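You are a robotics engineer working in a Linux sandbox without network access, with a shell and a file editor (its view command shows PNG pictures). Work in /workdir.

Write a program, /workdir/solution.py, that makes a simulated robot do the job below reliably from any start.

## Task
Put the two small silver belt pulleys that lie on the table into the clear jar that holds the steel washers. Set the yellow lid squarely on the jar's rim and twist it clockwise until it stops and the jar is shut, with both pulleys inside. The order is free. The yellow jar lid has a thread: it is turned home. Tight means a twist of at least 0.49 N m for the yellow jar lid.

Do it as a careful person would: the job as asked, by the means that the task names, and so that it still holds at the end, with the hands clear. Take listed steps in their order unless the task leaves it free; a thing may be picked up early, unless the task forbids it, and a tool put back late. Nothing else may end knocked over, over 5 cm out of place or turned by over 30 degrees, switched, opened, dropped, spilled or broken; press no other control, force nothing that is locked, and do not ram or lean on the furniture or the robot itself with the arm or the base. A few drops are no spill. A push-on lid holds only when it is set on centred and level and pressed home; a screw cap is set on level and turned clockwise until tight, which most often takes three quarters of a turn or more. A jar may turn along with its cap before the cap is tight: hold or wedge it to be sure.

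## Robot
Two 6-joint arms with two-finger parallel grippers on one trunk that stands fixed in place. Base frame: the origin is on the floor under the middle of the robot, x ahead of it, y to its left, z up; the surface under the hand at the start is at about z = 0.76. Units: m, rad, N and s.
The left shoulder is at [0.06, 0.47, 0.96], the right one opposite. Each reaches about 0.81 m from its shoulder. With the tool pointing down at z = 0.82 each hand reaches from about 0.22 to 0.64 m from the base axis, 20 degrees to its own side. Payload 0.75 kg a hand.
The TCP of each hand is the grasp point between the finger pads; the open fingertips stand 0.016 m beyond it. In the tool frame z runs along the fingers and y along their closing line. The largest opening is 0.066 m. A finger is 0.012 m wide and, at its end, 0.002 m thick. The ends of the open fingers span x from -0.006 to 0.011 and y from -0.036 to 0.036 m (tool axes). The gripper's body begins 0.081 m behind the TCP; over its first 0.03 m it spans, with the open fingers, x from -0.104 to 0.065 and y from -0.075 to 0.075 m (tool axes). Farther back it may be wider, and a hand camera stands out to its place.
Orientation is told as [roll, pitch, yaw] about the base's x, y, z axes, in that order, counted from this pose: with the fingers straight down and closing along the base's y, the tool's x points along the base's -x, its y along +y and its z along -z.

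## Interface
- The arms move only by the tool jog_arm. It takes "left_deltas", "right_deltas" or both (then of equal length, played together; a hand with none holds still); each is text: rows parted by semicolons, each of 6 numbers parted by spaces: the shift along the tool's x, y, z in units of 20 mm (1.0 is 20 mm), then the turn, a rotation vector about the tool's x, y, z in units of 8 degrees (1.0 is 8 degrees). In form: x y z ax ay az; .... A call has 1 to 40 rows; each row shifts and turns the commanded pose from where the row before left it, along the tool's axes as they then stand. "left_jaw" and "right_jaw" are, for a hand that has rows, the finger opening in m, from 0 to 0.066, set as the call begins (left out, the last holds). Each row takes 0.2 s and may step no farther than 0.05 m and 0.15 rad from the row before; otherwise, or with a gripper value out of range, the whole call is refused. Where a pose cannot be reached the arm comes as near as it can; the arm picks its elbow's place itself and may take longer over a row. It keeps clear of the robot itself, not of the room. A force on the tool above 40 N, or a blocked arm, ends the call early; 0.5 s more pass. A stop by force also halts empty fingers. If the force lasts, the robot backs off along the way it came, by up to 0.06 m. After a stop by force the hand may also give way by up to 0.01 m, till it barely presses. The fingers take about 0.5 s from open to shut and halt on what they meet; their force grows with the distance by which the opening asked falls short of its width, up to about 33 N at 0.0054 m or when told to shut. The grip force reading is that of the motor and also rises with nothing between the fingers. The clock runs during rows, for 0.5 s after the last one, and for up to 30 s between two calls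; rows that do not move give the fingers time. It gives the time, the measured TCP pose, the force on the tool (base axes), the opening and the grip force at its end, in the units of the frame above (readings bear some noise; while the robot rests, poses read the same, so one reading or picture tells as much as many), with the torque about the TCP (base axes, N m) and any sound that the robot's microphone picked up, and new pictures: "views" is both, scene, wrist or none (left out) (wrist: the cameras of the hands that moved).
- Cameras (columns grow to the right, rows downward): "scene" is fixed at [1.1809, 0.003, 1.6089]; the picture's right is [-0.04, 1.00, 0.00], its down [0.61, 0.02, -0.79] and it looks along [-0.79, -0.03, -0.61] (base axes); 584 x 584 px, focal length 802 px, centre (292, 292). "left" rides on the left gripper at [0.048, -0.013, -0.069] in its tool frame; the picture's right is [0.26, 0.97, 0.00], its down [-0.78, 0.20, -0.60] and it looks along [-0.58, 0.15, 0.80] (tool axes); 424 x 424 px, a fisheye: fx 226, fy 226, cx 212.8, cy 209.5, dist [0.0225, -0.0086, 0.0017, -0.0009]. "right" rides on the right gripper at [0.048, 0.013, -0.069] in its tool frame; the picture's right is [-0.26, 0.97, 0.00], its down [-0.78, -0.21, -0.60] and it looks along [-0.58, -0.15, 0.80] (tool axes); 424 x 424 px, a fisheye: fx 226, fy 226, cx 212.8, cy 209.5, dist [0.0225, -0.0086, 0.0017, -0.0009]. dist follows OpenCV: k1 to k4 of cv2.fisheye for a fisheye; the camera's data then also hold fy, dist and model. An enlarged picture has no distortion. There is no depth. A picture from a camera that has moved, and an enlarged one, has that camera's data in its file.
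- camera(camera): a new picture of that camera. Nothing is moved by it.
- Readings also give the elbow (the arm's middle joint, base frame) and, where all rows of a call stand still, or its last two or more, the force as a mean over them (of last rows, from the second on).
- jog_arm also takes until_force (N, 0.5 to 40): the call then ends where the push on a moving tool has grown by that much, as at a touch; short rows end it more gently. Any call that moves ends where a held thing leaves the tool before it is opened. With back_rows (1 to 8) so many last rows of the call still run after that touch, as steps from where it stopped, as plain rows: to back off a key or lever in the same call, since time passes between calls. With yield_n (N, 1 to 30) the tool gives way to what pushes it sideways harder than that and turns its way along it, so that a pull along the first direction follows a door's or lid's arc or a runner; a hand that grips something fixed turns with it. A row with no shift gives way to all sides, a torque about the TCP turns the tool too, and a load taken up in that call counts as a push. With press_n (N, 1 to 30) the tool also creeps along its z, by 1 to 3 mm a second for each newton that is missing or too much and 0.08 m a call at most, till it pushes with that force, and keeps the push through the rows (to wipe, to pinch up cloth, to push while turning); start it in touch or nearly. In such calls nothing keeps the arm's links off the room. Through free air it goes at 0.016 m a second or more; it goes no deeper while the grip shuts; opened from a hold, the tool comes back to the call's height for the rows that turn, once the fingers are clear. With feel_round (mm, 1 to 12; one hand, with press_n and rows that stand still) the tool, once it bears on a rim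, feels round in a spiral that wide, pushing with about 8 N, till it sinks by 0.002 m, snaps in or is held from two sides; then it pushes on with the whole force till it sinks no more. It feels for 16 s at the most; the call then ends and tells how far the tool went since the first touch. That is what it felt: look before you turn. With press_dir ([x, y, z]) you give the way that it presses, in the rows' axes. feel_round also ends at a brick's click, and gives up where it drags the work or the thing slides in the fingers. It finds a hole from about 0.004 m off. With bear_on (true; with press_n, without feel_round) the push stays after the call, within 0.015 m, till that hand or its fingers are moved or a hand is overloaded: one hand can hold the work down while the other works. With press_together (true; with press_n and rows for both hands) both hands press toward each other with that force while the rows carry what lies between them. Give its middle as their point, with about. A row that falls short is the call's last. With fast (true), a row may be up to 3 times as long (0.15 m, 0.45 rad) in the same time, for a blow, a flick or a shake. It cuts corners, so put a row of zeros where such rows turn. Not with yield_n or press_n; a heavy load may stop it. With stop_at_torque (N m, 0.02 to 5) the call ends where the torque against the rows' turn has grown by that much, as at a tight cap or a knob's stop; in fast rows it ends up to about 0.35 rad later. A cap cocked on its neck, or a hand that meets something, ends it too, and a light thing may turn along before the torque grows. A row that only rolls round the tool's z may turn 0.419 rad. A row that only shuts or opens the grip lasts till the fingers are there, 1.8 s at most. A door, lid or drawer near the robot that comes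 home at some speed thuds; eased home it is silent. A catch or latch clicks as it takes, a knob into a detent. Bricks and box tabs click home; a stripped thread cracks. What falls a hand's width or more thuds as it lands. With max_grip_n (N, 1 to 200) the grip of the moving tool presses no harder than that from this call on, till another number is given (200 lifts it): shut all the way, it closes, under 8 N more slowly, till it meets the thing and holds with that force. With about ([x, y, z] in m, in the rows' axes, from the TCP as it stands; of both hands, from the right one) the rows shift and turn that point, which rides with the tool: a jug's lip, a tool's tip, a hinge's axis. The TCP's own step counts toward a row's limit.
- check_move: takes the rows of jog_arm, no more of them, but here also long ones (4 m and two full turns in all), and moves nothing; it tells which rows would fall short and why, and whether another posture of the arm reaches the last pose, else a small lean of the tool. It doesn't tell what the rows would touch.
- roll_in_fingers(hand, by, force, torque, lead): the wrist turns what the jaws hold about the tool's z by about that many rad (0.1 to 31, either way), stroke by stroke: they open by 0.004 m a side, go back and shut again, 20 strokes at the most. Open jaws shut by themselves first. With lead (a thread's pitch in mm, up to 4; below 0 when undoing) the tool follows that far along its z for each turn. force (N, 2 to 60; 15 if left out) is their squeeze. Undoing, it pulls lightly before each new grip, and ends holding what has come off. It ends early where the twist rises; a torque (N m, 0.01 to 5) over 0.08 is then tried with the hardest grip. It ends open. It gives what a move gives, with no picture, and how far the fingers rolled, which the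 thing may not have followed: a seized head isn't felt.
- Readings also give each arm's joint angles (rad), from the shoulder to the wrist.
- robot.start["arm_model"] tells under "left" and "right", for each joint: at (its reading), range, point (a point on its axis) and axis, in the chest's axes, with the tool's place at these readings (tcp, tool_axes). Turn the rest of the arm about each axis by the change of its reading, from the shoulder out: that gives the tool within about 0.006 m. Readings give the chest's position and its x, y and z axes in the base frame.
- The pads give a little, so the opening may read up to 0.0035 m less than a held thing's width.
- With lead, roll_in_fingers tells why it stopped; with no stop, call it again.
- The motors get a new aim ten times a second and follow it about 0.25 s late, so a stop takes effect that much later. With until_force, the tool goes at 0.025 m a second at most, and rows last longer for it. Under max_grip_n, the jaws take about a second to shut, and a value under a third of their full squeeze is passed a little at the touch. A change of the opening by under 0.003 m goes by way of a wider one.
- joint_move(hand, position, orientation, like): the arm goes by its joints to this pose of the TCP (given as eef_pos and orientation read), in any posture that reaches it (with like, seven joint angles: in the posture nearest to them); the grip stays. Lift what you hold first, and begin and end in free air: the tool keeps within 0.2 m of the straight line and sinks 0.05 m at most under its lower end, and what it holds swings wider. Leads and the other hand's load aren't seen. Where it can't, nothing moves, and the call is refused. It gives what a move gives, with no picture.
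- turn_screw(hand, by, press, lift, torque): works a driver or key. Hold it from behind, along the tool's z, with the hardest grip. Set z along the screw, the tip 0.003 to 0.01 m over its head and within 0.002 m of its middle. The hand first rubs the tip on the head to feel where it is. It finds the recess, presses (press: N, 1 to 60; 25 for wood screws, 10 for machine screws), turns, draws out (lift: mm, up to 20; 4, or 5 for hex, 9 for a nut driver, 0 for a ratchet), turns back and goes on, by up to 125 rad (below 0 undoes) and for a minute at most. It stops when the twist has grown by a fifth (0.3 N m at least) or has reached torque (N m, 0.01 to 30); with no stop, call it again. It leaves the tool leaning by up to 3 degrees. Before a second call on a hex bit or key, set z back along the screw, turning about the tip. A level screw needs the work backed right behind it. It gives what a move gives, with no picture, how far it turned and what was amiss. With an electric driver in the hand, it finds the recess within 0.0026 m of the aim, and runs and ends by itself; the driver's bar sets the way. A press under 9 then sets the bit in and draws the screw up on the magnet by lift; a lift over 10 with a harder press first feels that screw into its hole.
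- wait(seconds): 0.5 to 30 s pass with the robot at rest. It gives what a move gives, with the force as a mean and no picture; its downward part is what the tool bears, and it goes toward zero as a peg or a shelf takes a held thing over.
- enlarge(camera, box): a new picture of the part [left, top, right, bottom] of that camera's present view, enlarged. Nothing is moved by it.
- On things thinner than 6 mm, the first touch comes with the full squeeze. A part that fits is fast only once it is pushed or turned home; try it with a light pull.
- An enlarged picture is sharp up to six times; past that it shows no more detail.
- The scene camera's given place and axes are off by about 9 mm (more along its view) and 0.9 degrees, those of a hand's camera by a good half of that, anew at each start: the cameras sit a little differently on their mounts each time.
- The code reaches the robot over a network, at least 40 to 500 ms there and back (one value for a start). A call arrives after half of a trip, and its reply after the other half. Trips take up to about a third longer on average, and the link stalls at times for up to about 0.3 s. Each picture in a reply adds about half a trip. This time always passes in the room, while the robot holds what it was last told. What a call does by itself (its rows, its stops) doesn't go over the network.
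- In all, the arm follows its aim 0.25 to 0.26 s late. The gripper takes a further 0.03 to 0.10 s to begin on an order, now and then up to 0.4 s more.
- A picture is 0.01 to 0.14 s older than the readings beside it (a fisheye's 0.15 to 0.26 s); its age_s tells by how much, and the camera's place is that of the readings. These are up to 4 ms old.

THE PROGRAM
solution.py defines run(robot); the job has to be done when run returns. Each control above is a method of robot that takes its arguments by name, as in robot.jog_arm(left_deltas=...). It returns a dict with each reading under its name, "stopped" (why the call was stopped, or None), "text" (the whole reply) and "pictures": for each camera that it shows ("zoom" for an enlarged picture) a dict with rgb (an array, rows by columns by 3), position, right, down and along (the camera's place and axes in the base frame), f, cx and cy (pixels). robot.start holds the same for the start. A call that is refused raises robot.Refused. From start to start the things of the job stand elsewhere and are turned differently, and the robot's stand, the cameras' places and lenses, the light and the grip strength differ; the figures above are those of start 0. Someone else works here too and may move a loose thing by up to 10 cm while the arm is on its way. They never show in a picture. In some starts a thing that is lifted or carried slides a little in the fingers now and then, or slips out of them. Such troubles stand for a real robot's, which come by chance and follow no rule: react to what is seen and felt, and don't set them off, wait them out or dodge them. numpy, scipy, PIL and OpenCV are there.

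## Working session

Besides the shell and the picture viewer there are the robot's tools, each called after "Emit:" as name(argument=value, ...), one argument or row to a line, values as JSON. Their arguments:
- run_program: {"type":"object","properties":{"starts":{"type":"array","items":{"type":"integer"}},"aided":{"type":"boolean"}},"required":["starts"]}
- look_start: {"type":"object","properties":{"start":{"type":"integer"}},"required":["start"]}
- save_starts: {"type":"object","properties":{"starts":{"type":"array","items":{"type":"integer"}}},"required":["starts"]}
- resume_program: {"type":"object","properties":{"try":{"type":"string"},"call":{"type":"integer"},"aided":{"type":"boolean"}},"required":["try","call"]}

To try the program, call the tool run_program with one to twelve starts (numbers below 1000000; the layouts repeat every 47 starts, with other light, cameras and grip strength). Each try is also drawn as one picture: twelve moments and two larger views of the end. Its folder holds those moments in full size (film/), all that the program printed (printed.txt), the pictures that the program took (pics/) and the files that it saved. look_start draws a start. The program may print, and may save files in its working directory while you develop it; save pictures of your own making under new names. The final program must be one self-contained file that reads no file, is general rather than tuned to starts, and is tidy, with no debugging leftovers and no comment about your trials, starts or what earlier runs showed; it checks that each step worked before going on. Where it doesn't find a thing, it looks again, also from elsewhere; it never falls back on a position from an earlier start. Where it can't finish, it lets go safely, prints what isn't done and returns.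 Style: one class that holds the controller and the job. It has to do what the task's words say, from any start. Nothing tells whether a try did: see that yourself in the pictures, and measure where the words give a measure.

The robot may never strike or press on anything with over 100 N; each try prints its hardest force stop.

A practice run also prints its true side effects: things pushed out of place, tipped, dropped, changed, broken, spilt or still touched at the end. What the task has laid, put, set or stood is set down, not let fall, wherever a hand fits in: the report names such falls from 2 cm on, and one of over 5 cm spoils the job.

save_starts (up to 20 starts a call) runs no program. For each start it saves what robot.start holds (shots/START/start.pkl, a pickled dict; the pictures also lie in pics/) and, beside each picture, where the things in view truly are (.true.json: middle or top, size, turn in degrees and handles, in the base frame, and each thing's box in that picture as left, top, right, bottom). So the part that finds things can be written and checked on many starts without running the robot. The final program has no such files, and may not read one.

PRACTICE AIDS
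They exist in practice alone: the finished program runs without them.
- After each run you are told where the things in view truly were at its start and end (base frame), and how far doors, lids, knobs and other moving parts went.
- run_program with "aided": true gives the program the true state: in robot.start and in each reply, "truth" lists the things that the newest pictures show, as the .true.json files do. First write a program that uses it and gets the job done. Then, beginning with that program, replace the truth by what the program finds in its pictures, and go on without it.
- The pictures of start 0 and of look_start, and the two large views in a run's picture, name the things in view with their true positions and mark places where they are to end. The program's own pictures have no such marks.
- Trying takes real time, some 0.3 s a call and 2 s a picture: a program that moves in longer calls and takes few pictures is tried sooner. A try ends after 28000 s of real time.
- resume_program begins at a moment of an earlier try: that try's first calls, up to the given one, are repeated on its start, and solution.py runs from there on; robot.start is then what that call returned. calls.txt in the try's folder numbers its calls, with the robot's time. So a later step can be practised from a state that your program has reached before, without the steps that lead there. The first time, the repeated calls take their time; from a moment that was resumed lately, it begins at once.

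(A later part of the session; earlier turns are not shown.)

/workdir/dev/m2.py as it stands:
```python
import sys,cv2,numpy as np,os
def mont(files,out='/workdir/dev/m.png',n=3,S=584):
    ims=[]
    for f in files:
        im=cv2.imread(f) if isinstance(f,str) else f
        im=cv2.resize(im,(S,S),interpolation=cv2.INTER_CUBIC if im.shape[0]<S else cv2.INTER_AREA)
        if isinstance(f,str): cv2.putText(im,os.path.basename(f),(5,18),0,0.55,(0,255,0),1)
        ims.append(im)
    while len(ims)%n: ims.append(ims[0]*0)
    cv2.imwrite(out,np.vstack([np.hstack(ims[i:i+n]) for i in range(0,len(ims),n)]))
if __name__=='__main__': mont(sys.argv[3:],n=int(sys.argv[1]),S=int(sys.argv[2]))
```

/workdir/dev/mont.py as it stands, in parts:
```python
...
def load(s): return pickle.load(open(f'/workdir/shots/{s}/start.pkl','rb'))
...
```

Emit:
run_program(
  starts=[1,2,3,5,7,8,14,22],
  aided=true,
)

```text
start 1: the program ran to its end; ended at 83 s after 52 calls; force stops 0; side effects: none; picture: runs/013_start1/film.png
truly, at the start (base frame, m): belt pulley middle [0.433, 0.206, 0.768], turned -73.0 degrees; washer jar middle [0.402, -0.077, 0.808], turned 82.0 degrees; belt pulley middle [0.255, 0.121, 0.768], turned -64.0 degrees; yellow jar lid middle [0.41, -0.17, 0.775], turned -90.0 degrees; steel washer middle [0.402, -0.076, 0.774], turned 142.0 degrees; steel washer middle [0.402, -0.076, 0.768], turned 102.0 degrees; yellow sticky flag middle [0.585, 0.148, 0.777], turned 85.0 degrees; eraser middle [0.55, -0.32, 0.766], turned -110.0 degrees; yellow sticky flag middle [0.624, -0.118, 0.76], turned 138.0 degrees; yellow sticky flag middle [0.649, 0.131, 0.779], turned 178.0 degrees; black board middle [0.684, 0.124, 0.768], turned -92.0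 degrees; small screwdriver middle [0.663, -0.194, 0.767], turned -53.0 degrees
truly, at the end (base frame, m): belt pulley middle [0.433, 0.206, 0.768], turned -73.0 degrees; washer jar middle [0.402, -0.077, 0.808], turned 82.0 degrees; belt pulley middle [0.255, 0.121, 0.768], turned -64.0 degrees; steel washer middle [0.402, -0.076, 0.774], turned 142.0 degrees; steel washer middle [0.402, -0.077, 0.771], turned 122.0 degrees; steel washer middle [0.402, -0.076, 0.768], turned 102.0 degrees; steel washer middle [0.402, -0.077, 0.765], turned 82.0 degrees; yellow jar lid middle [0.41, -0.17, 0.775], turned -90.0 degrees; white block middle [0.685, 0.356, 0.883]; yellow sticky flag middle [0.585, 0.148, 0.777], turned 85.0 degrees; cardboard box lid middle [0.711, 0.355, 0.874], turned to -0.0 degrees (shut 0.0, open 150.0)
truly, parts that move: cardboard box lid turns from 0 (shut) to 150 (open) degrees: -0 at the start, -0 to -0 on the way, -0 at the end
191, 0.9089] [0.003, -0.021, -1.061] F [2.2, -0.7, 5.4] T [0.32, 0.22, -0.03] o 0.0659 0.1 None
22 mv err [ 1.6 -2.4  7.5] t 34.0 [0.2399, 0.1485, 0.9075] [0.005, -0.372, -1.061] F [8.6, -12.3, -2.1] T [0.32, 0.25, 0.03] o 0.0659 0.1 None
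24 mv err [1.5 0.9 9. ] t 36.1 [0.2414, 0.1494, 1.0165] [0.003, -0.375, -1.06] F [1.0, -1.8, -9.2] T [-0.19, -0.21, -0.03] o 0.0659 0.1 None
25 jm t 37.9 [0.331, 0.4186, 1.0683] [0.005, 0.035, -0.187] F [2.2, -2.8, -8.8] T [-0.09, -0.32, 0.04] o 0.0659 0.2 None
26 mv err [-1.9 -2.6 -4.4] t 41.1 [0.4001, -0.0796, 0.9656] [0.002, 0.0, 0.855] F [-15.5, -19.7, -7.5] T [0.41, -0.16, -0.05] o 0.0662 0.0 None
28 mv err [-2.  -4.1 -2.1] t 43.0 [0.4, -0.0811, 0.8979] [-0.004, 0.007, 0.857] F [5.3, 5.1, 5.2] T [-0.24, 0.25, 0.0] o 0.0662 0.0 None
30 mv err [-1.6  1.5 -2.3] t 46.7 [0.4004, -0.0755, 0.8977] [-0.003, 0.003, -0.644] F [-14.9, -16.4, -2.3] T [0.11, -0.22, 0.05] o 0.0662 0.0 None
32 mv err [ 0.5 -2.4  0.2] t 52.5 [0.4025, -0.0794, 0.9002] [0.003, 0.003, 2.354] F [5.2, 5.9, -3.6] T [0.13, -0.16, -0.02] o 0.0662 0.1 None
34 mv err [-0.6  0.8  1.4] t 56.4 [0.3789, -0.1021, 0.9014] [-0.002, -0.354, 0.854] F [9.8, 10.4, -3.0] T [-0.13, 0.12, -0.02] o 0.0662 0.1 None
36 mv err [ 0.8 -2.4 -0.4] t 58.7 [0.4108, -0.1724, 0.9696] [-0.003, 0.003, 0.705] F [-14.9, -11.3, -4.7] T [0.28, -0.23, -0.04] o 0.0662 0.0 None
38 mv err [-0.8 -1.7  0.7] t 60.6 [0.4092, -0.1717, 0.9007] [0.002, 0.002, 0.705] F [2.7, 1.7, 5.7] T [-0.32, 0.2, 0.03] o 0.0662 0.1 None
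40 mv err [ 1.4  1.8 -0.7] t 64.2 [0.4114, -0.1682, 0.8993] [0.002, -0.002, -0.789] F [-3.5, -3.0, 3.2] T [-0.15, 0.19, 0.0] o 0.0662 0.0 None
42 mv err [ 1.  -1.9 -0.3] t 70.1 [0.411, -0.1719, 0.8997] [-0.004, 0.002, 2.201] F [14.3, 11.6, -1.6] T [-0.17, 0.15, -0.09] o 0.0662 0.0 None
44 mv err [ 0.  -0.7  1.2] t 73.8 [0.384, -0.193, 0.9012] [-0.004, -0.356, 0.712] F [11.7, 8.3, -2.1] T [-0.17, 0.32, -0.04] o 0.0662 0.0 None
46 mv err [-0.5  2.1 -4.4] t 76.9 [0.2402, 0.0797, 0.9656] [0.002, -0.263, 1.248] F [-7.8, -24.9, -6.4] T [0.33, -0.2, -0.04] o 0.0662 0.0 None
48 mv err [-1.9 -0.6 -4.4] t 78.8 [0.2447, 0.0949, 0.8956] [0.002, -0.263, 1.252] F [2.3, 6.6, 6.3] T [-0.38, 0.04, 0.02] o 0.0662 0.1 None
50 mv err [ 0.9 -0.6  3.2] t 81.0 [0.2376, 0.0651, 0.9032] [0.0, -0.621, 1.248] F [6.6, 18.3, -2.9] T [-0.3, 0.21, -0.08] o 0.0662 0.0 None
52 mv err [-1.2  0.   3.1] t 83.1 [0.2364, 0.0651, 1.0063] [0.003, -0.629, 1.252] F [-1.1, -0.1, -8.1] T [0.21, -0.16, -0.02] o 0.0662 0.0 None

start 2: the program ran to its end; ended at 143 s after 68 calls; force stops 0; side effects: none; picture: runs/013_start2/film.png
truly, at the start (base frame, m): belt pulley middle [0.341, 0.1, 0.768], turned -154.0 degrees; washer jar middle [0.466, 0.022, 0.808], turned 50.0 degrees; belt pulley middle [0.399, 0.12, 0.768], turned 87.0 degrees; yellow jar lid middle [0.41, -0.07, 0.775], turned -90.0 degrees; steel washer middle [0.467, 0.023, 0.774], turned 110.0 degrees; steel washer middle [0.466, 0.022, 0.771], turned 90.0 degrees; steel washer middle [0.467, 0.023, 0.768], turned 70.0 degrees; steel washer middle [0.466, 0.022, 0.765], turned 50.0 degrees; eraser middle [0.55, -0.22, 0.766], turned -110.0 degrees; yellow sticky flag middle [0.624, -0.018, 0.76], turned 138.0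 degrees; small screwdriver middle [0.663, -0.094, 0.767], turned -53.0 degrees
truly, at the end (base frame, m): belt pulley middle [0.341, 0.1, 0.768], turned -154.0 degrees; washer jar middle [0.466, 0.022, 0.808], turned 50.0 degrees; belt pulley middle [0.399, 0.12, 0.768], turned 87.0 degrees; steel washer middle [0.467, 0.023, 0.774], turned 110.0 degrees; yellow jar lid middle [0.41, -0.07, 0.775], turned -90.0 degrees; steel washer middle [0.466, 0.022, 0.771], turned 90.0 degrees; steel washer middle [0.467, 0.023, 0.768], turned 70.0 degrees; steel washer middle [0.466, 0.022, 0.765], turned 50.0 degrees; yellow sticky flag middle [0.624, -0.018, 0.76], turned 138.0 degrees; yellow sticky flag middle [0.585, 0.248, 0.777], turned 85.0 degrees; eraser middle [0.55, -0.22, 0.766], turned -110.0 degrees; white block middle [0.685, 0.456, 0.883]; yellow sticky flag middle [0.649, 0.231, 0.779], turned 178.0 degrees; small screwdriver middle [0.663, -0.094, 0.767], turned -53.0 degrees; cardboard box lid middle [0.711, 0.455, 0.874], turned to -0.0 degrees (shut 0.0, open 150.0); black board middle [0.684, 0.224, 0.768], turned -92.0 degrees
truly, parts that move: cardboard box lid turns from 0 (shut) to 150 (open) degrees: -0 at the start, -0 to -0 on the way, -0 at the end
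.0, 0.019, -0.192] F [12.5, -2.9, 4.1] T [-0.14, -0.29, -0.01] o 0.0662 0.1 None
36 mv err [ 1.   2.8 -3. ] t 77.1 [0.4296, -0.0205, 0.967] [-0.002, -0.356, 0.881] F [-13.0, -17.0, -3.6] T [0.05, 0.09, -0.01] o 0.066 0.2 None
38 mv err [ 1.2  1.5 -3. ] t 80.1 [0.4452, -0.0032, 0.897] [0.002, -0.347, 0.881] F [-14.0, -16.2, 0.1] T [-0.39, 0.23, 0.04] o 0.066 0.1 None
40 mv err [ 0.5 -2.8  0.6] t 84.9 [0.4445, -0.0075, 0.9006] [0.351, -0.026, -0.626] F [2.3, 1.4, -7.0] T [0.27, -0.33, 0.01] o 0.066 0.1 None
42 mv err [ 0.1  1.  -3.5] t 91.9 [0.4441, -0.0037, 0.8965] [-0.349, -0.019, 2.388] F [-2.1, -2.6, 1.3] T [0.19, -0.03, -0.01] o 0.066 0.1 None
44 mv err [-0.4 -0.2  1.6] t 96.8 [0.4245, -0.0281, 0.9016] [0.0, -0.702, 0.885] F [12.5, 13.4, -3.9] T [-0.31, 0.37, -0.03] o 0.066 0.1 None
46 mv err [ 0.2 -0.6 -0.7] t 100.7 [0.4102, -0.0706, 0.9693] [-0.002, -0.002, 0.85] F [-17.1, -18.6, -6.2] T [0.35, -0.21, 0.03] o 0.066 0.0 None
48 mv err [-0.8 -2.3 -2.6] t 103.7 [0.4092, -0.0723, 0.8974] [0.002, 0.002, 0.848] F [2.1, 3.0, 4.7] T [-0.39, 0.25, -0.03] o 0.066 0.1 None
50 mv err [-0.5  1.3 -1.8] t 108.5 [0.4095, -0.0687, 0.8982] [-0.002, -0.004, -0.644] F [-11.0, -12.6, 0.7] T [-0.27, 0.3, -0.02] o 0.066 0.1 None
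52 mv err [ 0.  -3.4 -0.6] t 115.4 [0.41, -0.0734, 0.8994] [0.008, 0.005, 2.348] F [1.7, 3.0, -4.8] T [0.13, -0.16, 0.0] o 0.066 0.1 None
54 mv err [-0.4 -0.2  0. ] t 120.1 [0.387, -0.096, 0.9] [-0.005, -0.351, 0.852] F [13.4, 13.6, -2.1] T [-0.26, 0.36, -0.02] o 0.066 0.1 None
56 mv err [-0.9  0.7 -3. ] t 123.7 [0.315, 0.0498, 0.967] [0.0, -0.333, 1.115] F [-3.6, -8.3, -0.1] T [-0.24, 0.08, 0.0] o 0.066 0.1 None
58 mv err [ 0.8 -0.2 -3.4] t 126.7 [0.327, 0.0698, 0.8966] [0.001, -0.339, 1.108] F [-9.0, -19.2, 0.8] T [-0.36, 0.27, 0.04] o 0.066 0.1 None
60 mv err [ 0.9 -0.9  1.3] t 130.0 [0.3137, 0.042, 0.9013] [0.002, -0.687, 1.11] F [7.9, 17.2, -3.5] T [-0.43, 0.11, 0.05] o 0.066 0.2 None
62 mv err [ 2.8  0.8 -1.5] t 133.2 [0.3555, 0.0402, 0.9685] [-0.005, -0.577, 1.05] F [-10.3, -16.1, -3.7] T [0.35, -0.09, 0.02] o 0.066 0.1 None
64 mv err [-0.6  1.9 -1. ] t 136.2 [0.3712, 0.0745, 0.899] [0.0, -0.578, 1.047] F [-7.3, -13.7, 2.0] T [-0.4, 0.23, 0.01] o 0.066 0.0 None
66 mv err [ 2.5 -2.4  1.9] t 139.6 [0.3616, 0.0482, 0.9019] [-0.003, -0.932, 1.049] F [8.5, 16.1, -5.6] T [-0.45, 0.12, 0.05] o 0.066 0.1 None
68 mv err [-0.5 -0.5  4.9] t 142.7 [0.3611, 0.0477, 1.0068] [-0.004, -0.937, 1.051] F [-0.3, 1.1, -8.9] T [0.34, -0.13, 0.01] o 0.066 0.2 None

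start 3: the program ran to its end; ended at 56 s after 33 calls; force stops 0; side effects: none; picture: runs/013_start3/film.png
truly, at the start (base frame, m): belt pulley middle [0.431, 0.699, 0.768], turned -162.0 degrees; washer jar middle [0.502, 0.44, 0.808], turned 19.0 degrees; belt pulley middle [0.537, 0.624, 0.768], turned -55.0 degrees; steel washer middle [0.503, 0.44, 0.774], turned 79.0 degrees; yellow jar lid middle [0.622, 0.523, 0.775], turned -45.0 degrees
truly, at the end (base frame, m): belt pulley middle [0.431, 0.699, 0.768], turned -162.0 degrees; washer jar middle [0.502, 0.44, 0.808], turned 19.0 degrees; belt pulley middle [0.537, 0.624, 0.768], turned -55.0 degrees; yellow jar lid middle [0.622, 0.523, 0.775], turned -45.0 degrees; steel washer middle [0.503, 0.44, 0.774], turned 79.0 degrees; steel washer middle [0.502, 0.44, 0.771], turned 59.0 degrees; steel washer middle [0.503, 0.44, 0.768], turned 39.0 degrees; steel washer middle [0.502, 0.44, 0.765], turned 19.0 degrees; yellow sticky flag middle [0.521, 0.872, 0.777], turned 130.0 degrees; yellow sticky flag middle [0.736, 0.711, 0.76], turned -177.0 degrees; yellow sticky flag middle [0.578, 0.906, 0.779], turned -137.0 degrees; black board middle [0.608, 0.925, 0.768], turned -47.0 degrees; small screwdriver middle [0.818, 0.685, 0.767], turned -8.0 degrees; eraser middle [0.827, 0.516, 0.766], turned -65.0 degrees; driver bit middle [0.868, 0.729, 0.763], turned -43.0 degrees
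truly, parts that move: cardboard box lid turns from 0 (shut) to 150 (open) degrees: -0 at the start, -0 to -0 on the way, -0 at the end
[0.502 0.44  0.808] [0.622 0.523 0.775] [array([0.431, 0.699, 0.768]), array([0.537, 0.624, 0.768])]
1 mv err [ 0.6 -0.5  5.5] t 2.5 [0.5026, 0.4395, 0.9755] [0.004, -0.017, -0.065] F [-18.5, 0.5, -3.9] T [-0.03, 0.38, 0.08] o 0.0659 0.1 None
3 mv err [ 3.3 -0.7  5. ] t 4.6 [0.5053, 0.4393, 0.905] [-0.003, -0.014, -0.067] F [4.1, 0.0, 7.5] T [0.09, 0.38, -0.03] o 0.0659 0.1 None
5 mv err [1.9 0.9 2.2] t 8.6 [0.5039, 0.4409, 0.9022] [0.008, 0.002, -1.569] F [-4.8, -0.7, -0.3] T [0.07, -0.39, 0.01] o 0.0659 0.0 None
7 mv err [-0.2 -2.6  1.2] t 14.8 [0.5018, 0.4374, 0.9012] [0.002, 0.005, 1.43] F [3.6, -0.7, 4.8] T [0.11, 0.39, -0.08] o 0.0659 0.2 None
9 mv err [ 2.  -0.5  7. ] t 18.9 [0.4698, 0.4418, 0.907] [0.0, -0.373, -0.064] F [15.9, -2.7, -1.7] T [0.09, 0.42, -0.07] o 0.0659 0.1 None
11 mv err [ 0.3 -0.3  5. ] t 21.7 [0.6132, 0.5218, 0.975] [0.0, -0.061, 0.093] F [-33.1, -3.2, -9.2] T [0.14, -0.39, -0.01] o 0.0659 0.0 None
13 mv err [ 1.  -0.4  4.7] t 23.9 [0.6176, 0.5221, 0.9047] [-0.002, -0.059, 0.098] F [9.3, 0.8, 6.4] T [0.08, 0.4, 0.03] o 0.0659 0.1 None
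15 mv err [ 1.4  1.2 -0.8] t 27.9 [0.618, 0.5237, 0.8992] [0.056, -0.005, -1.405] F [-13.5, -1.7, -0.8] T [0.0, -0.22, 0.05] o 0.0659 0.1 None
17 mv err [-0.4 -1.   9.4] t 34.0 [0.6162, 0.5215, 0.9094] [-0.061, -0.007, 1.589] F [14.9, 2.2, -1.6] T [-0.09, 0.23, -0.01] o 0.0659 0.1 None
19 mv err [ 2.9 -0.4  9. ] t 38.0 [0.5858, 0.5189, 0.909] [-0.005, -0.419, 0.1] F [20.9, 0.9, -1.1] T [-0.15, 0.43, 0.06] o 0.0659 0.1 None
21 mv err [1.  0.2 3.3] t 41.1 [0.432, 0.6992, 0.9733] [-0.008, -0.01, 0.553] F [-16.1, -9.8, -6.0] T [0.18, -0.35, 0.03] o 0.0659 0.1 None
23 mv err [ 2.9 -0.1  2.9] t 43.3 [0.4339, 0.6989, 0.9029] [-0.005, -0.012, 0.553] F [3.3, 3.3, 7.0] T [-0.22, 0.33, 0.01] o 0.0659 0.1 None
25 mv err [1.9 0.  5.7] t 45.8 [0.4037, 0.681, 0.9057] [-0.007, -0.365, 0.558] F [13.5, 7.9, -2.8] T [-0.08, 0.23, -0.08] o 0.0659 0.0 None
27 mv err [-0.6 -3.2  1.8] t 48.6 [0.5364, 0.6208, 0.9718] [-0.005, -0.01, 0.312] F [-23.1, -6.5, -6.8] T [0.19, -0.36, -0.01] o 0.0659 0.0 None
29 mv err [ 2.8 -0.3  3.2] t 50.8 [0.5398, 0.6237, 0.9032] [-0.005, -0.01, 0.311] F [5.7, 0.5, 6.9] T [-0.1, 0.38, 0.01] o 0.0659 0.1 None
31 mv err [2.5 1.2 6.9] t 53.3 [0.5069, 0.6147, 0.9069] [-0.003, -0.363, 0.316] F [16.9, 5.3, -1.3] T [-0.2, 0.38, 0.06] o 0.0659 0.0 None
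33 mv err [ 2.3 -1.3  6. ] t 55.7 [0.5092, 0.6134, 1.0129] [-0.004, -0.368, 0.316] F [-0.4, -1.4, -9.6] T [0.1, -0.33, -0.01] o 0.0659 0.0 None

start 5: the program ran to its end; ended at 94 s after 52 calls; force stops 0; side effects: none; picture: runs/013_start5/film.png
truly, at the start (base frame, m): belt pulley middle [0.426, 0.195, 0.768], turned 19.0 degrees; washer jar middle [0.497, -0.035, 0.808], turned 143.0 degrees; belt pulley middle [0.346, -0.006, 0.768], turned -124.0 degrees; steel washer middle [0.496, -0.034, 0.774], turned -156.0 degrees; yellow jar lid middle [0.51, -0.17, 0.775], turned -90.0 degrees; steel washer middle [0.497, -0.035, 0.771], turned -177.0 degrees; steel washer middle [0.496, -0.034, 0.768], turned 163.0 degrees; steel washer middle [0.497, -0.035, 0.765], turned 143.0 degrees; yellow sticky flag middle [0.685, 0.148, 0.777], turned 85.0 degrees
truly, at the end (base frame, m): belt pulley middle [0.426, 0.195, 0.768], turned 19.0 degrees; washer jar middle [0.497, -0.035, 0.808], turned 143.0 degrees; belt pulley middle [0.346, -0.006, 0.768], turned -124.0 degrees; steel washer middle [0.496, -0.034, 0.774], turned -156.0 degrees; steel washer middle [0.497, -0.035, 0.771], turned -177.0 degrees; steel washer middle [0.496, -0.034, 0.768], turned 163.0 degrees; steel washer middle [0.497, -0.035, 0.765], turned 143.0 degrees; yellow jar lid middle [0.51, -0.17, 0.775], turned -90.0 degrees
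truly, parts that move: cardboard box lid turns from 0 (shut) to 150 (open) degrees: -0 at the start, -0 to -0 on the way, -0 at the end
6, 0.9072] [0.002, -0.037, -1.03] F [2.3, -5.1, 6.8] T [0.42, 0.19, 0.01] o 0.066 0.1 None
22 mv err [ 1.5 -1.9 11.3] t 37.8 [0.3289, 0.0231, 0.9113] [-0.002, -0.387, -1.026] F [10.5, -17.5, -0.7] T [0.45, 0.24, 0.01] o 0.066 0.0 None
24 mv err [-2.  -2.2 13.5] t 40.3 [0.3269, 0.0209, 1.0248] [0.004, -0.394, -1.039] F [-0.5, 0.3, -9.4] T [-0.31, -0.23, -0.03] o 0.066 0.0 None
25 jm t 42.2 [0.3343, 0.4179, 1.0735] [0.002, 0.017, -0.19] F [12.4, -3.6, 4.7] T [-0.12, -0.4, 0.01] o 0.066 0.0 None
26 mv err [-2.1  0.5 -2.2] t 45.6 [0.4654, -0.0639, 0.9678] [-0.002, -0.241, 0.782] F [-18.4, -18.8, -6.9] T [0.26, -0.13, -0.05] o 0.0659 0.2 None
28 mv err [-1.1 -0.  -4.7] t 47.8 [0.4785, -0.0523, 0.8953] [-0.002, -0.241, 0.782] F [0.3, 0.3, 5.6] T [-0.3, 0.18, -0.03] o 0.0659 0.0 None
30 mv err [1.9 0.4 6.8] t 52.1 [0.4815, -0.0519, 0.9068] [0.258, -0.017, -0.719] F [3.5, 4.9, -5.1] T [0.24, -0.12, 0.07] o 0.0659 0.0 None
32 mv err [-1.9 -1.1 -8.9] t 58.5 [0.4777, -0.0534, 0.8911] [-0.23, -0.012, 2.286] F [-5.1, -6.7, 0.8] T [-0.03, 0.11, -0.03] o 0.0659 0.1 None
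34 mv err [-0.  -0.3  3.4] t 62.8 [0.4571, -0.075, 0.9034] [0.005, -0.602, 0.779] F [15.5, 13.1, -2.7] T [-0.18, 0.29, 0.01] o 0.0659 0.1 None
36 mv err [-1.1 -0.9 -1.8] t 65.9 [0.5089, -0.1709, 0.9682] [-0.005, 0.005, 0.584] F [-25.2, -17.4, -8.2] T [0.26, -0.21, 0.06] o 0.0659 0.0 None
38 mv err [ 0.3 -0.8 -2.1] t 68.3 [0.5103, -0.1708, 0.8979] [0.002, 0.005, 0.584] F [4.2, 3.8, 5.9] T [-0.24, 0.2, 0.03] o 0.0659 0.0 None
40 mv err [-0.6 -0.2  0. ] t 72.5 [0.5094, -0.1702, 0.9] [-0.002, -0.004, -0.908] F [-2.7, -2.0, -6.8] T [0.2, -0.26, 0.08] o 0.0659 0.0 None
42 mv err [ 0.6 -2.5 -6.7] t 78.7 [0.5106, -0.1725, 0.8933] [0.009, 0.005, 2.086] F [9.6, 7.4, 4.4] T [-0.21, 0.23, -0.04] o 0.0659 0.2 None
44 mv err [-0.5  0.   1.8] t 83.0 [0.481, -0.189, 0.9018] [0.002, -0.355, 0.588] F [17.3, 9.6, -1.8] T [-0.12, 0.33, -0.01] o 0.0659 0.0 None
46 mv err [-0.7 -0.6 -3.6] t 86.0 [0.3453, -0.0066, 0.9664] [0.004, 0.005, 1.019] F [-15.8, -27.5, -9.4] T [0.21, -0.24, -0.07] o 0.0659 0.1 None
48 mv err [-0.4 -0.4 -3.7] t 88.5 [0.3456, -0.0064, 0.8963] [-0.002, 0.003, 1.021] F [3.2, 6.1, 6.2] T [-0.25, 0.11, 0.02] o 0.0659 0.1 None
50 mv err [-1.5  0.3  1.7] t 91.2 [0.3265, -0.0349, 0.9017] [0.002, -0.351, 1.014] F [9.9, 15.8, -0.9] T [-0.24, 0.23, -0.01] o 0.0659 0.0 None
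52 mv err [-1.8 -1.   1.6] t 93.6 [0.3247, -0.0359, 1.0033] [0.005, -0.353, 1.012] F [-0.9, -2.3, -9.4] T [0.24, -0.08, 0.01] o 0.0659 0.0 None

start 7: the program ran to its end; ended at 52 s after 33 calls; force stops 0; side effects: none; picture: runs/013_start7/film.png
truly, at the start (base frame, m): belt pulley middle [0.557, -0.516, 0.768], turned 76.0 degrees; washer jar middle [0.519, -0.648, 0.808], turned -136.0 degrees; belt pulley middle [0.633, -0.486, 0.768], turned -123.0 degrees
truly, at the end (base frame, m): belt pulley middle [0.557, -0.516, 0.768], turned 76.0 degrees; washer jar middle [0.519, -0.648, 0.808], turned -136.0 degrees; belt pulley middle [0.633, -0.486, 0.768], turned -123.0 degrees; steel washer middle [0.518, -0.648, 0.774], turned -75.0 degrees; steel washer middle [0.519, -0.648, 0.771], turned -96.0 degrees; steel washer middle [0.518, -0.648, 0.768], turned -116.0 degrees; steel washer middle [0.519, -0.648, 0.765], turned -136.0 degrees; yellow sticky flag middle [0.73, -0.663, 0.777], turned 40.0 degrees; yellow sticky flag middle [0.764, -0.72, 0.779], turned 133.0 degrees; white block middle [0.949, -0.586, 0.883]; black board middle [0.783, -0.75, 0.768], turned -137.0 degrees; cardboard box lid middle [0.965, -0.605, 0.874], turned to -0.0 degrees (shut 0.0, open 150.0); yellow jar lid middle [0.382, -0.764, 0.775], turned -135.0 degrees; cardboard box middle [0.963, -0.603, 0.816], turned -138.0 degrees
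truly, parts that move: cardboard box lid turns from 0 (shut) to 150 (open) degrees: -0 at the start, -0 to -0 on the way, -0 at the end
0.648  0.808] [ 0.39537462 -0.7566157   0.78      ] [array([ 0.557, -0.516,  0.768]), array([ 0.633, -0.486,  0.768])]
1 mv err [ 0.5 -0.1  2.5] t 3.4 [0.5195, -0.6481, 0.9725] [0.005, -0.005, -0.367] F [-18.1, 7.9, -4.9] T [-0.09, -0.39, -0.03] o 0.0659 0.0 None
3 mv err [0.2 1.2 3.5] t 5.2 [0.5192, -0.6468, 0.9035] [0.005, -0.005, -0.367] F [2.4, -0.8, 5.5] T [0.14, 0.39, 0.03] o 0.0659 0.1 None
5 mv err [4.  0.7 4.2] t 8.9 [0.523, -0.6473, 0.9042] [0.014, 0.005, -1.864] F [-13.4, 3.9, 0.8] T [0.13, 0.08, 0.0] o 0.0659 0.1 None
7 mv err [-1.4  1.3 -0.5] t 14.7 [0.5176, -0.6467, 0.8995] [0.01, -0.009, 1.129] F [3.8, -1.1, 3.8] T [0.2, 0.36, -0.08] o 0.0659 0.1 None
9 mv err [1.4 1.4 4.8] t 18.8 [0.4884, -0.6342, 0.9048] [0.01, -0.365, -0.37] F [14.4, -6.3, -2.7] T [0.25, 0.39, -0.02] o 0.0659 0.0 None
11 mv err [-0.3  0.6  2.9] t 21.2 [0.3951, -0.756, 0.9729] [0.012, -0.007, -0.71] F [-11.7, 10.9, -3.7] T [-0.19, -0.36, 0.03] o 0.0659 0.0 None
13 mv err [0.  0.5 0.3] t 23.1 [0.3954, -0.7561, 0.9003] [0.01, 0.0, -0.712] F [1.9, -1.8, 4.7] T [0.28, 0.3, 0.04] o 0.0659 0.1 None
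15 mv err [ 0.5  1.1 -0.8] t 26.7 [0.3959, -0.7555, 0.8992] [0.0, 0.011, -2.206] F [-1.4, 0.0, 4.5] T [0.12, 0.24, 0.05] o 0.0659 0.1 None
17 mv err [2.9 0.3 1.3] t 32.6 [0.3983, -0.7563, 0.9013] [-0.004, -0.01, 0.789] F [-2.7, 1.3, 1.2] T [0.22, 0.16, -0.06] o 0.0659 0.1 None
19 mv err [1.4 0.5 3.1] t 36.4 [0.3707, -0.7338, 0.9031] [0.017, -0.36, -0.716] F [9.3, -10.6, -2.4] T [0.34, 0.3, -0.02] o 0.0659 0.1 None
21 mv err [-0.7  2.4  4.2] t 39.5 [0.5563, -0.5136, 0.9742] [0.01, -0.012, -0.091] F [-20.4, 1.5, -4.7] T [-0.09, -0.4, -0.02] o 0.0659 0.0 None
23 mv err [1.7 0.1 4.5] t 41.3 [0.5587, -0.5159, 0.9045] [0.009, -0.01, -0.098] F [3.4, 0.6, 5.2] T [0.13, 0.38, -0.04] o 0.0659 0.0 None
25 mv err [1.4 1.1 5.8] t 43.6 [0.5243, -0.5117, 0.9058] [0.007, -0.363, -0.098] F [17.1, -2.3, -1.7] T [0.07, 0.45, 0.01] o 0.0659 0.0 None
27 mv err [1.6 1.  4.8] t 45.9 [0.62, -0.4846, 0.9748] [0.009, -0.098, -0.03] F [-27.6, 0.0, -7.7] T [-0.1, -0.37, -0.02] o 0.0659 0.2 None
29 mv err [1.  1.8 3.4] t 47.7 [0.6254, -0.484, 0.9034] [0.007, -0.091, -0.026] F [4.2, -0.2, 5.8] T [0.09, 0.42, 0.02] o 0.0659 0.0 None
31 mv err [2.3 0.1 6.9] t 49.9 [0.5931, -0.4847, 0.9069] [0.006, -0.452, -0.037] F [16.0, 1.3, -3.9] T [-0.01, -0.07, 0.04] o 0.0659 0.1 None
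33 mv err [ 0.7 -0.7  9. ] t 52.0 [0.5938, -0.4854, 1.0159] [0.001, -0.454, -0.026] F [1.2, -0.4, -8.1] T [-0.1, -0.37, -0.04] o 0.0659 0.0 None

start 8: the program ran to its end; ended at 68 s after 33 calls; force stops 0; side effects: none; picture: runs/013_start8/film.png
truly, at the start (base frame, m): belt pulley middle [0.471, 0.725, 0.768], turned 25.0 degrees; washer jar middle [0.657, 0.515, 0.808], turned -49.0 degrees; belt pulley middle [0.397, 0.692, 0.768], turned -86.0 degrees
truly, at the end (base frame, m): belt pulley middle [0.471, 0.725, 0.768], turned 25.0 degrees; washer jar middle [0.657, 0.515, 0.808], turned -49.0 degrees; belt pulley middle [0.397, 0.692, 0.768], turned -86.0 degrees; yellow sticky flag middle [0.592, 0.801, 0.777], turned 130.0 degrees; yellow sticky flag middle [0.649, 0.835, 0.779], turned -137.0 degrees; white block middle [0.515, 1.019, 0.883]; steel washer middle [0.658, 0.515, 0.774], turned 11.0 degrees; steel washer middle [0.657, 0.515, 0.771], turned -9.0 degrees; steel washer middle [0.658, 0.515, 0.768], turned -29.0 degrees; steel washer middle [0.657, 0.515, 0.765], turned -49.0 degrees; cardboard box lid middle [0.535, 1.036, 0.874], turned to -0.0 degrees (shut 0.0, open 150.0); black board middle [0.679, 0.854, 0.768], turned -47.0 degrees; cardboard box middle [0.532, 1.034, 0.816], turned -48.0 degrees
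truly, parts that move: cardboard box lid turns from 0 (shut) to 150 (open) degrees: -0 at the start, -0 to -0 on the way, -0 at the end; control box power switch turns from -9 (shut) to 9 (open) degrees: 9 at the start, 9 to 9 on the way, 9 at the end
73 0.45761304 0.78      ] [array([0.471, 0.725, 0.768]), array([0.397, 0.692, 0.768])]
1 mv err [ 1.1 -2.7  4.1] t 3.6 [0.6276, 0.51, 0.9741] [-0.007, -0.185, 0.075] F [-13.4, -1.9, -1.2] T [0.1, 0.14, 0.02] o 0.0661 0.0 None
3 mv err [ 0.9 -0.8  2.2] t 6.5 [0.64, 0.5128, 0.9022] [-0.007, -0.183, 0.077] F [-1.9, -0.7, 4.5] T [-0.11, 0.24, 0.05] o 0.0661 0.0 None
5 mv err [ 0.2  0.4 -0.2] t 11.2 [0.6393, 0.514, 0.8998] [0.178, -0.013, -1.426] F [-21.8, -2.6, -1.8] T [0.14, -0.34, 0.04] o 0.0661 0.0 None
7 mv err [ 3.7 -3.5 10.9] t 18.1 [0.6428, 0.5101, 0.9109] [-0.199, -0.005, 1.573] F [10.5, -0.3, -3.7] T [-0.04, -0.03, -0.03] o 0.0661 0.1 None
9 mv err [ 1.  -0.6  5.7] t 22.9 [0.6075, 0.5106, 0.9057] [-0.005, -0.539, 0.079] F [19.9, 1.9, -3.1] T [-0.03, 0.41, -0.03] o 0.0661 0.0 None
11 mv err [ 1.  -1.2  6.7] t 26.1 [0.6381, 0.4574, 0.9767] [-0.007, -0.302, -0.021] F [-23.4, 0.8, -5.3] T [0.1, -0.33, -0.02] o 0.0661 0.0 None
13 mv err [ 3.4 -1.9  7.5] t 28.9 [0.6605, 0.4563, 0.9075] [-0.004, -0.305, -0.019] F [-8.4, 0.3, 3.6] T [0.15, 0.35, -0.03] o 0.0661 0.1 None
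15 mv err [-0.1  0.2 -0.8] t 33.6 [0.657, 0.4584, 0.8992] [0.288, -0.023, -1.522] F [-12.7, -1.0, -0.9] T [0.09, -0.33, 0.01] o 0.0661 0.1 None
17 mv err [ 2.7 -2.9 11.1] t 40.8 [0.6598, 0.4553, 0.9111] [-0.305, -0.014, 1.48] F [3.8, 1.0, -6.0] T [-0.1, -0.34, 0.0] o 0.0661 0.1 None
19 mv err [1.1 0.5 7.6] t 45.5 [0.6271, 0.4593, 0.9076] [-0.002, -0.655, -0.019] F [18.7, -1.0, -3.6] T [0.12, 0.38, -0.02] o 0.0661 0.0 None
21 mv err [ 2.5 -2.6  4.5] t 49.6 [0.4735, 0.7224, 0.9745] [-0.007, -0.007, 0.555] F [-16.2, -9.7, -5.2] T [0.11, -0.36, -0.02] o 0.0661 0.1 None
23 mv err [0.8 0.7 3.1] t 52.4 [0.4718, 0.7257, 0.9031] [-0.007, 0.0, 0.557] F [2.5, -0.1, 6.1] T [-0.15, 0.33, 0.02] o 0.0661 0.0 None
25 mv err [ 2.1 -0.1  3.3] t 55.8 [0.444, 0.7068, 0.9033] [-0.005, -0.351, 0.56] F [14.3, 8.1, -3.8] T [-0.09, 0.36, -0.01] o 0.0661 0.0 None
27 mv err [1.8 0.7 2.2] t 59.1 [0.3988, 0.6927, 0.9722] [-0.007, -0.007, 0.578] F [-10.4, -8.3, -4.5] T [0.11, -0.38, 0.01] o 0.0661 0.1 None
29 mv err [ 1.8 -0.1  3.8] t 61.9 [0.3988, 0.6919, 0.9038] [-0.007, -0.006, 0.576] F [0.5, 1.0, 6.6] T [-0.2, 0.32, 0.0] o 0.0661 0.0 None
31 mv err [ 0.7 -1.7  2.6] t 65.2 [0.3691, 0.6714, 0.9026] [-0.012, -0.354, 0.586] F [13.6, 6.0, -2.9] T [-0.16, 0.35, -0.03] o 0.0661 0.0 None
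33 mv err [ 1.8 -0.9  3.5] t 68.2 [0.3709, 0.6705, 1.0061] [-0.007, -0.36, 0.585] F [1.5, 1.6, -9.0] T [0.08, -0.32, 0.01] o 0.0661 0.0 None

start 14: the program ran to its end; ended at 68 s after 33 calls; force stops 0; side effects: none; picture: runs/013_start14/film.png
truly, at the start (base frame, m): belt pulley middle [0.455, 0.709, 0.768], turned -102.0 degrees; washer jar middle [0.608, 0.4, 0.808], turned 110.0 degrees; belt pulley middle [0.566, 0.453, 0.768], turned 44.0 degrees; steel washer middle [0.608, 0.401, 0.774], turned 170.0 degrees
truly, at the end (base frame, m): belt pulley middle [0.455, 0.709, 0.768], turned -102.0 degrees; washer jar middle [0.608, 0.4, 0.808], turned 110.0 degrees; belt pulley middle [0.566, 0.453, 0.768], turned 44.0 degrees; steel washer middle [0.608, 0.401, 0.774], turned 170.0 degrees; steel washer middle [0.608, 0.4, 0.771], turned 150.0 degrees; steel washer middle [0.608, 0.401, 0.768], turned 130.0 degrees; steel washer middle [0.608, 0.4, 0.765], turned 110.0 degrees; yellow jar lid middle [0.693, 0.453, 0.775], turned -45.0 degrees; yellow sticky flag middle [0.807, 0.641, 0.76], turned -177.0 degrees; yellow sticky flag middle [0.592, 0.801, 0.777], turned 130.0 degrees; eraser middle [0.898, 0.445, 0.766], turned -65.0 degrees
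truly, parts that move: cardboard box lid turns from 0 (shut) to 150 (open) degrees: -0 at the start, -0 to -0 on the way, -0 at the end; control box power switch turns from -9 (shut) to 9 (open) degrees: 9 at the start, 9 to 9 on the way, 9 at the end
8 0.4   0.808] [0.69694797 0.46066782 0.78      ] [array([0.455, 0.709, 0.768]), array([0.566, 0.453, 0.768])]
1 mv err [3.8 1.4 4.9] t 3.0 [0.6103, 0.4016, 0.9749] [0.0, -0.019, -0.124] F [-33.4, 3.1, -9.4] T [0.04, -0.41, 0.05] o 0.066 0.0 None
3 mv err [ 0.  -1.3 -1.6] t 6.0 [0.6071, 0.3988, 0.8984] [-0.003, -0.007, -0.124] F [-9.7, 2.0, -2.1] T [0.03, -0.42, 0.0] o 0.066 0.1 None
5 mv err [ 0.7 -0.9  6.9] t 10.8 [0.6078, 0.3992, 0.9069] [0.019, -0.003, -1.627] F [1.8, 0.2, -4.7] T [-0.01, -0.08, 0.03] o 0.066 0.0 None
7 mv err [ 0.1 -2.7  0.1] t 17.9 [0.6072, 0.3974, 0.9001] [-0.004, 0.007, 1.367] F [-21.0, 2.5, -0.4] T [0.11, 0.2, -0.05] o 0.066 0.1 None
9 mv err [3.  0.6 9.3] t 22.7 [0.5761, 0.4051, 0.9093] [-0.004, -0.375, -0.126] F [20.1, -3.2, -1.4] T [0.1, 0.39, -0.01] o 0.066 0.1 None
11 mv err [1.7 1.5 4.6] t 25.7 [0.6406, 0.463, 0.9746] [0.002, -0.356, -0.014] F [-26.4, 0.4, -6.8] T [-0.15, -0.39, 0.0] o 0.066 0.0 None
13 mv err [ 3.5 -1.9  6. ] t 28.6 [0.6663, 0.4593, 0.906] [-0.003, -0.358, -0.012] F [-24.9, 1.0, -0.5] T [0.13, 0.43, -0.02] o 0.066 0.0 None
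15 mv err [ 2.2  1.3 10.3] t 33.2 [0.665, 0.4625, 0.9103] [0.366, -0.026, -1.52] F [11.9, -0.9, -4.1] T [-0.1, -0.07, 0.05] o 0.066 0.0 None
17 mv err [ 0.1 -3.2 -1.3] t 40.0 [0.6629, 0.458, 0.8987] [-0.344, -0.014, 1.487] F [-6.4, 0.4, 1.4] T [0.1, 0.16, -0.03] o 0.066 0.1 None
19 mv err [ 2.1 -0.4 11.6] t 44.9 [0.6347, 0.4612, 0.9116] [-0.003, -0.716, -0.01] F [19.9, -1.1, -3.1] T [0.09, 0.47, -0.02] o 0.066 0.0 None
21 mv err [ 2.7 -0.4  3.2] t 48.9 [0.4577, 0.7086, 0.9732] [-0.009, -0.003, 0.548] F [-16.7, -11.0, -6.4] T [0.15, -0.37, 0.02] o 0.066 0.1 None
23 mv err [2.7 0.2 3. ] t 51.7 [0.4577, 0.7092, 0.903] [-0.009, -0.006, 0.545] F [4.2, 2.6, 6.1] T [-0.17, 0.35, 0.03] o 0.066 0.0 None
25 mv err [ 1.9 -1.2  5.8] t 55.0 [0.4276, 0.69, 0.9058] [-0.01, -0.368, 0.546] F [13.8, 8.7, -1.2] T [-0.16, 0.37, -0.02] o 0.066 0.0 None
27 mv err [1.1 0.5 3.3] t 59.0 [0.5671, 0.4535, 0.9733] [-0.005, -0.009, -0.031] F [-24.3, 1.8, -7.5] T [0.08, -0.42, -0.01] o 0.066 0.0 None
29 mv err [2.2 0.  2.8] t 61.8 [0.5682, 0.453, 0.9028] [-0.002, -0.007, -0.035] F [5.4, -0.1, 6.5] T [0.07, 0.42, -0.04] o 0.066 0.1 None
31 mv err [ 2.2 -1.8  7.4] t 65.1 [0.5339, 0.4524, 0.9074] [-0.005, -0.368, -0.033] F [17.9, 0.0, -0.8] T [0.09, 0.4, -0.02] o 0.066 0.0 None
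33 mv err [-0.2  0.1  7.9] t 68.1 [0.5337, 0.4525, 1.0153] [-0.002, -0.367, -0.035] F [-2.2, 0.3, -9.2] T [-0.02, -0.33, -0.04] o 0.066 0.0 None

start 22: the program ran to its end; ended at 59 s after 33 calls; force stops 0; side effects: none; picture: runs/013_start22/film.png
truly, at the start (base frame, m): belt pulley middle [0.622, -0.504, 0.768], turned 74.0 degrees; washer jar middle [0.42, -0.532, 0.808], turned 162.0 degrees; belt pulley middle [0.641, -0.366, 0.768], turned 20.0 degrees; steel washer middle [0.419, -0.531, 0.774], turned -138.0 degrees; steel washer middle [0.42, -0.532, 0.771], turned -158.0 degrees; steel washer middle [0.419, -0.531, 0.768], turned -178.0 degrees; steel washer middle [0.42, -0.532, 0.765], turned 162.0 degrees
truly, at the end (base frame, m): belt pulley middle [0.622, -0.504, 0.768], turned 74.0 degrees; washer jar middle [0.42, -0.532, 0.808], turned 162.0 degrees; belt pulley middle [0.641, -0.366, 0.768], turned 20.0 degrees; steel washer middle [0.419, -0.531, 0.774], turned -138.0 degrees; steel washer middle [0.42, -0.532, 0.771], turned -158.0 degrees; steel washer middle [0.419, -0.531, 0.768], turned -178.0 degrees; steel washer middle [0.42, -0.532, 0.765], turned 162.0 degrees; yellow sticky flag middle [0.801, -0.592, 0.777], turned 40.0 degrees; yellow jar lid middle [0.453, -0.693, 0.775], turned -135.0 degrees; yellow sticky flag middle [0.835, -0.649, 0.779], turned 133.0 degrees
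truly, parts that move: cardboard box lid turns from 0 (shut) to 150 (open) degrees: -0 at the start, -0 to -0 on the way, -0 at the end
532  0.808] [ 0.45767419 -0.68974686  0.78      ] [array([ 0.622, -0.504,  0.768]), array([ 0.641, -0.366,  0.768])]
1 mv err [1.5 1.  3.7] t 2.5 [0.4215, -0.531, 0.9737] [0.007, -0.014, -0.168] F [-11.9, 1.9, -2.3] T [0.16, 0.34, -0.01] o 0.0659 0.0 None
3 mv err [1.4 0.3 4.7] t 4.8 [0.4214, -0.5317, 0.9047] [0.004, -0.007, -0.175] F [3.4, 0.0, 6.4] T [0.16, 0.38, -0.03] o 0.0659 0.0 None
5 mv err [ 0.5 -1.1  1.5] t 8.9 [0.4205, -0.5331, 0.9015] [0.007, 0.002, -1.674] F [-3.5, -0.6, 1.3] T [0.03, -0.34, 0.01] o 0.0659 0.1 None
7 mv err [-1.5  1.6  0.2] t 15.3 [0.4185, -0.5304, 0.9002] [0.005, -0.003, 1.332] F [-1.6, -0.7, 1.0] T [0.04, -0.06, -0.05] o 0.0659 0.0 None
9 mv err [2.9 0.8 4.4] t 19.6 [0.3891, -0.5254, 0.9044] [0.005, -0.366, -0.169] F [13.6, -3.4, -1.0] T [0.12, 0.35, 0.0] o 0.0659 0.1 None
11 mv err [2.1 0.7 2.4] t 22.5 [0.4598, -0.689, 0.9724] [0.007, -0.005, -0.503] F [-14.6, 9.4, -5.5] T [-0.09, -0.37, 0.05] o 0.0659 0.1 None
13 mv err [ 2.7 -0.9  4.2] t 24.9 [0.4604, -0.6906, 0.9042] [0.005, -0.005, -0.506] F [3.4, -1.0, 6.0] T [0.28, 0.3, 0.0] o 0.0659 0.1 None
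15 mv err [ 1.8  2.2 -0.7] t 29.0 [0.4595, -0.6875, 0.8993] [0.0, 0.007, -1.995] F [-1.3, 0.7, 1.0] T [-0.02, 0.06, 0.1] o 0.0659 0.0 None
17 mv err [-1.5  0.4  4. ] t 35.3 [0.4562, -0.6893, 0.904] [0.0, -0.004, 0.99] F [7.8, -4.2, -3.3] T [0.28, 0.29, -0.09] o 0.0659 0.0 None
19 mv err [1.5 2.4 5.1] t 39.6 [0.4292, -0.6708, 0.9051] [0.009, -0.36, -0.508] F [12.2, -8.8, -1.1] T [0.28, 0.36, -0.02] o 0.0659 0.1 None
21 mv err [ 3.6 -0.9  5.6] t 43.0 [0.6174, -0.5044, 0.9756] [0.008, -0.052, -0.061] F [-32.0, 2.5, -9.2] T [-0.13, -0.39, -0.07] o 0.0659 0.1 None
23 mv err [2.1 1.  2.2] t 45.5 [0.6193, -0.5027, 0.9022] [0.003, -0.054, -0.06] F [4.6, -1.5, 5.7] T [0.12, 0.36, 0.02] o 0.0659 0.1 None
25 mv err [ 1.6 -2.2  5. ] t 48.2 [0.5849, -0.5039, 0.905] [0.001, -0.408, -0.063] F [20.2, 0.2, -1.3] T [-0.06, 0.41, 0.0] o 0.0659 0.0 None
27 mv err [1.8 0.3 2.3] t 51.0 [0.6179, -0.3702, 0.9723] [0.003, -0.155, 0.18] F [-24.1, -5.5, -6.8] T [-0.01, -0.38, -0.03] o 0.0659 0.0 None
29 mv err [5.  1.  1.9] t 53.3 [0.6313, -0.3676, 0.9019] [0.0, -0.157, 0.181] F [5.8, 0.9, 7.1] T [0.03, 0.38, 0.02] o 0.0659 0.1 None
31 mv err [3.7 1.  9. ] t 56.0 [0.5976, -0.3734, 0.909] [0.0, -0.508, 0.182] F [18.6, 1.0, -2.0] T [-0.02, 0.38, -0.02] o 0.0659 0.0 None
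33 mv err [1.2 0.4 7.2] t 58.6 [0.5988, -0.373, 1.0162] [-0.002, -0.517, 0.182] F [-0.1, 0.0, -9.1] T [0.1, -0.31, -0.01] o 0.0659 0.0 None
```

```bash
cd /workdir/dev && cat > z1.py <<'E'
import pickle,numpy as np,cv2,sys
from m2 import mont
ims=[]
for s in (1,2,3,5,7,8,14,22):
    log=pickle.load(open(f'../runs/013_start{s}/log.pkl','rb'))
    idx=[i for i,(n,k,o) in enumerate(log) if n=='enlarge']
    pick=[]
    for w in ('jar','lid','p'):
        c=[i for i in idx if log[i][1]['what'][0]==w]; pick.append(c[1])
    pick.append(c[-1])
    ims.append(list(log[pick[0]-1][2]['pictures'].values())[0]['rgb'][...,::-1])
    for i in pick: ims.append(log[i][2]['pictures']['zoom']['rgb'][...,::-1]); print(ims[-1].shape,end='')
mont(ims[:20],n=5,S=380); mont(ims[20:],out='m1.png',n=5,S=380)
E
python3 z1.py
```

```text
(424, 424, 3)(424, 424, 3)(424, 424, 3)(424, 424, 3)(424, 424, 3)(424, 424, 3)(424, 424, 3)(424, 424, 3)(424, 424, 3)(424, 424, 3)(424, 424, 3)(424, 424, 3)(424, 424, 3)(424, 424, 3)(424, 424, 3)(424, 424, 3)(424, 424, 3)(424, 424, 3)(424, 424, 3)(424, 424, 3)(424, 424, 3)(424, 424, 3)(424, 424, 3)(424, 424, 3)(424, 424, 3)(424, 424, 3)(424, 424, 3)(424, 424, 3)(424, 424, 3)(424, 424, 3)(424, 424, 3)(424, 424, 3)
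```

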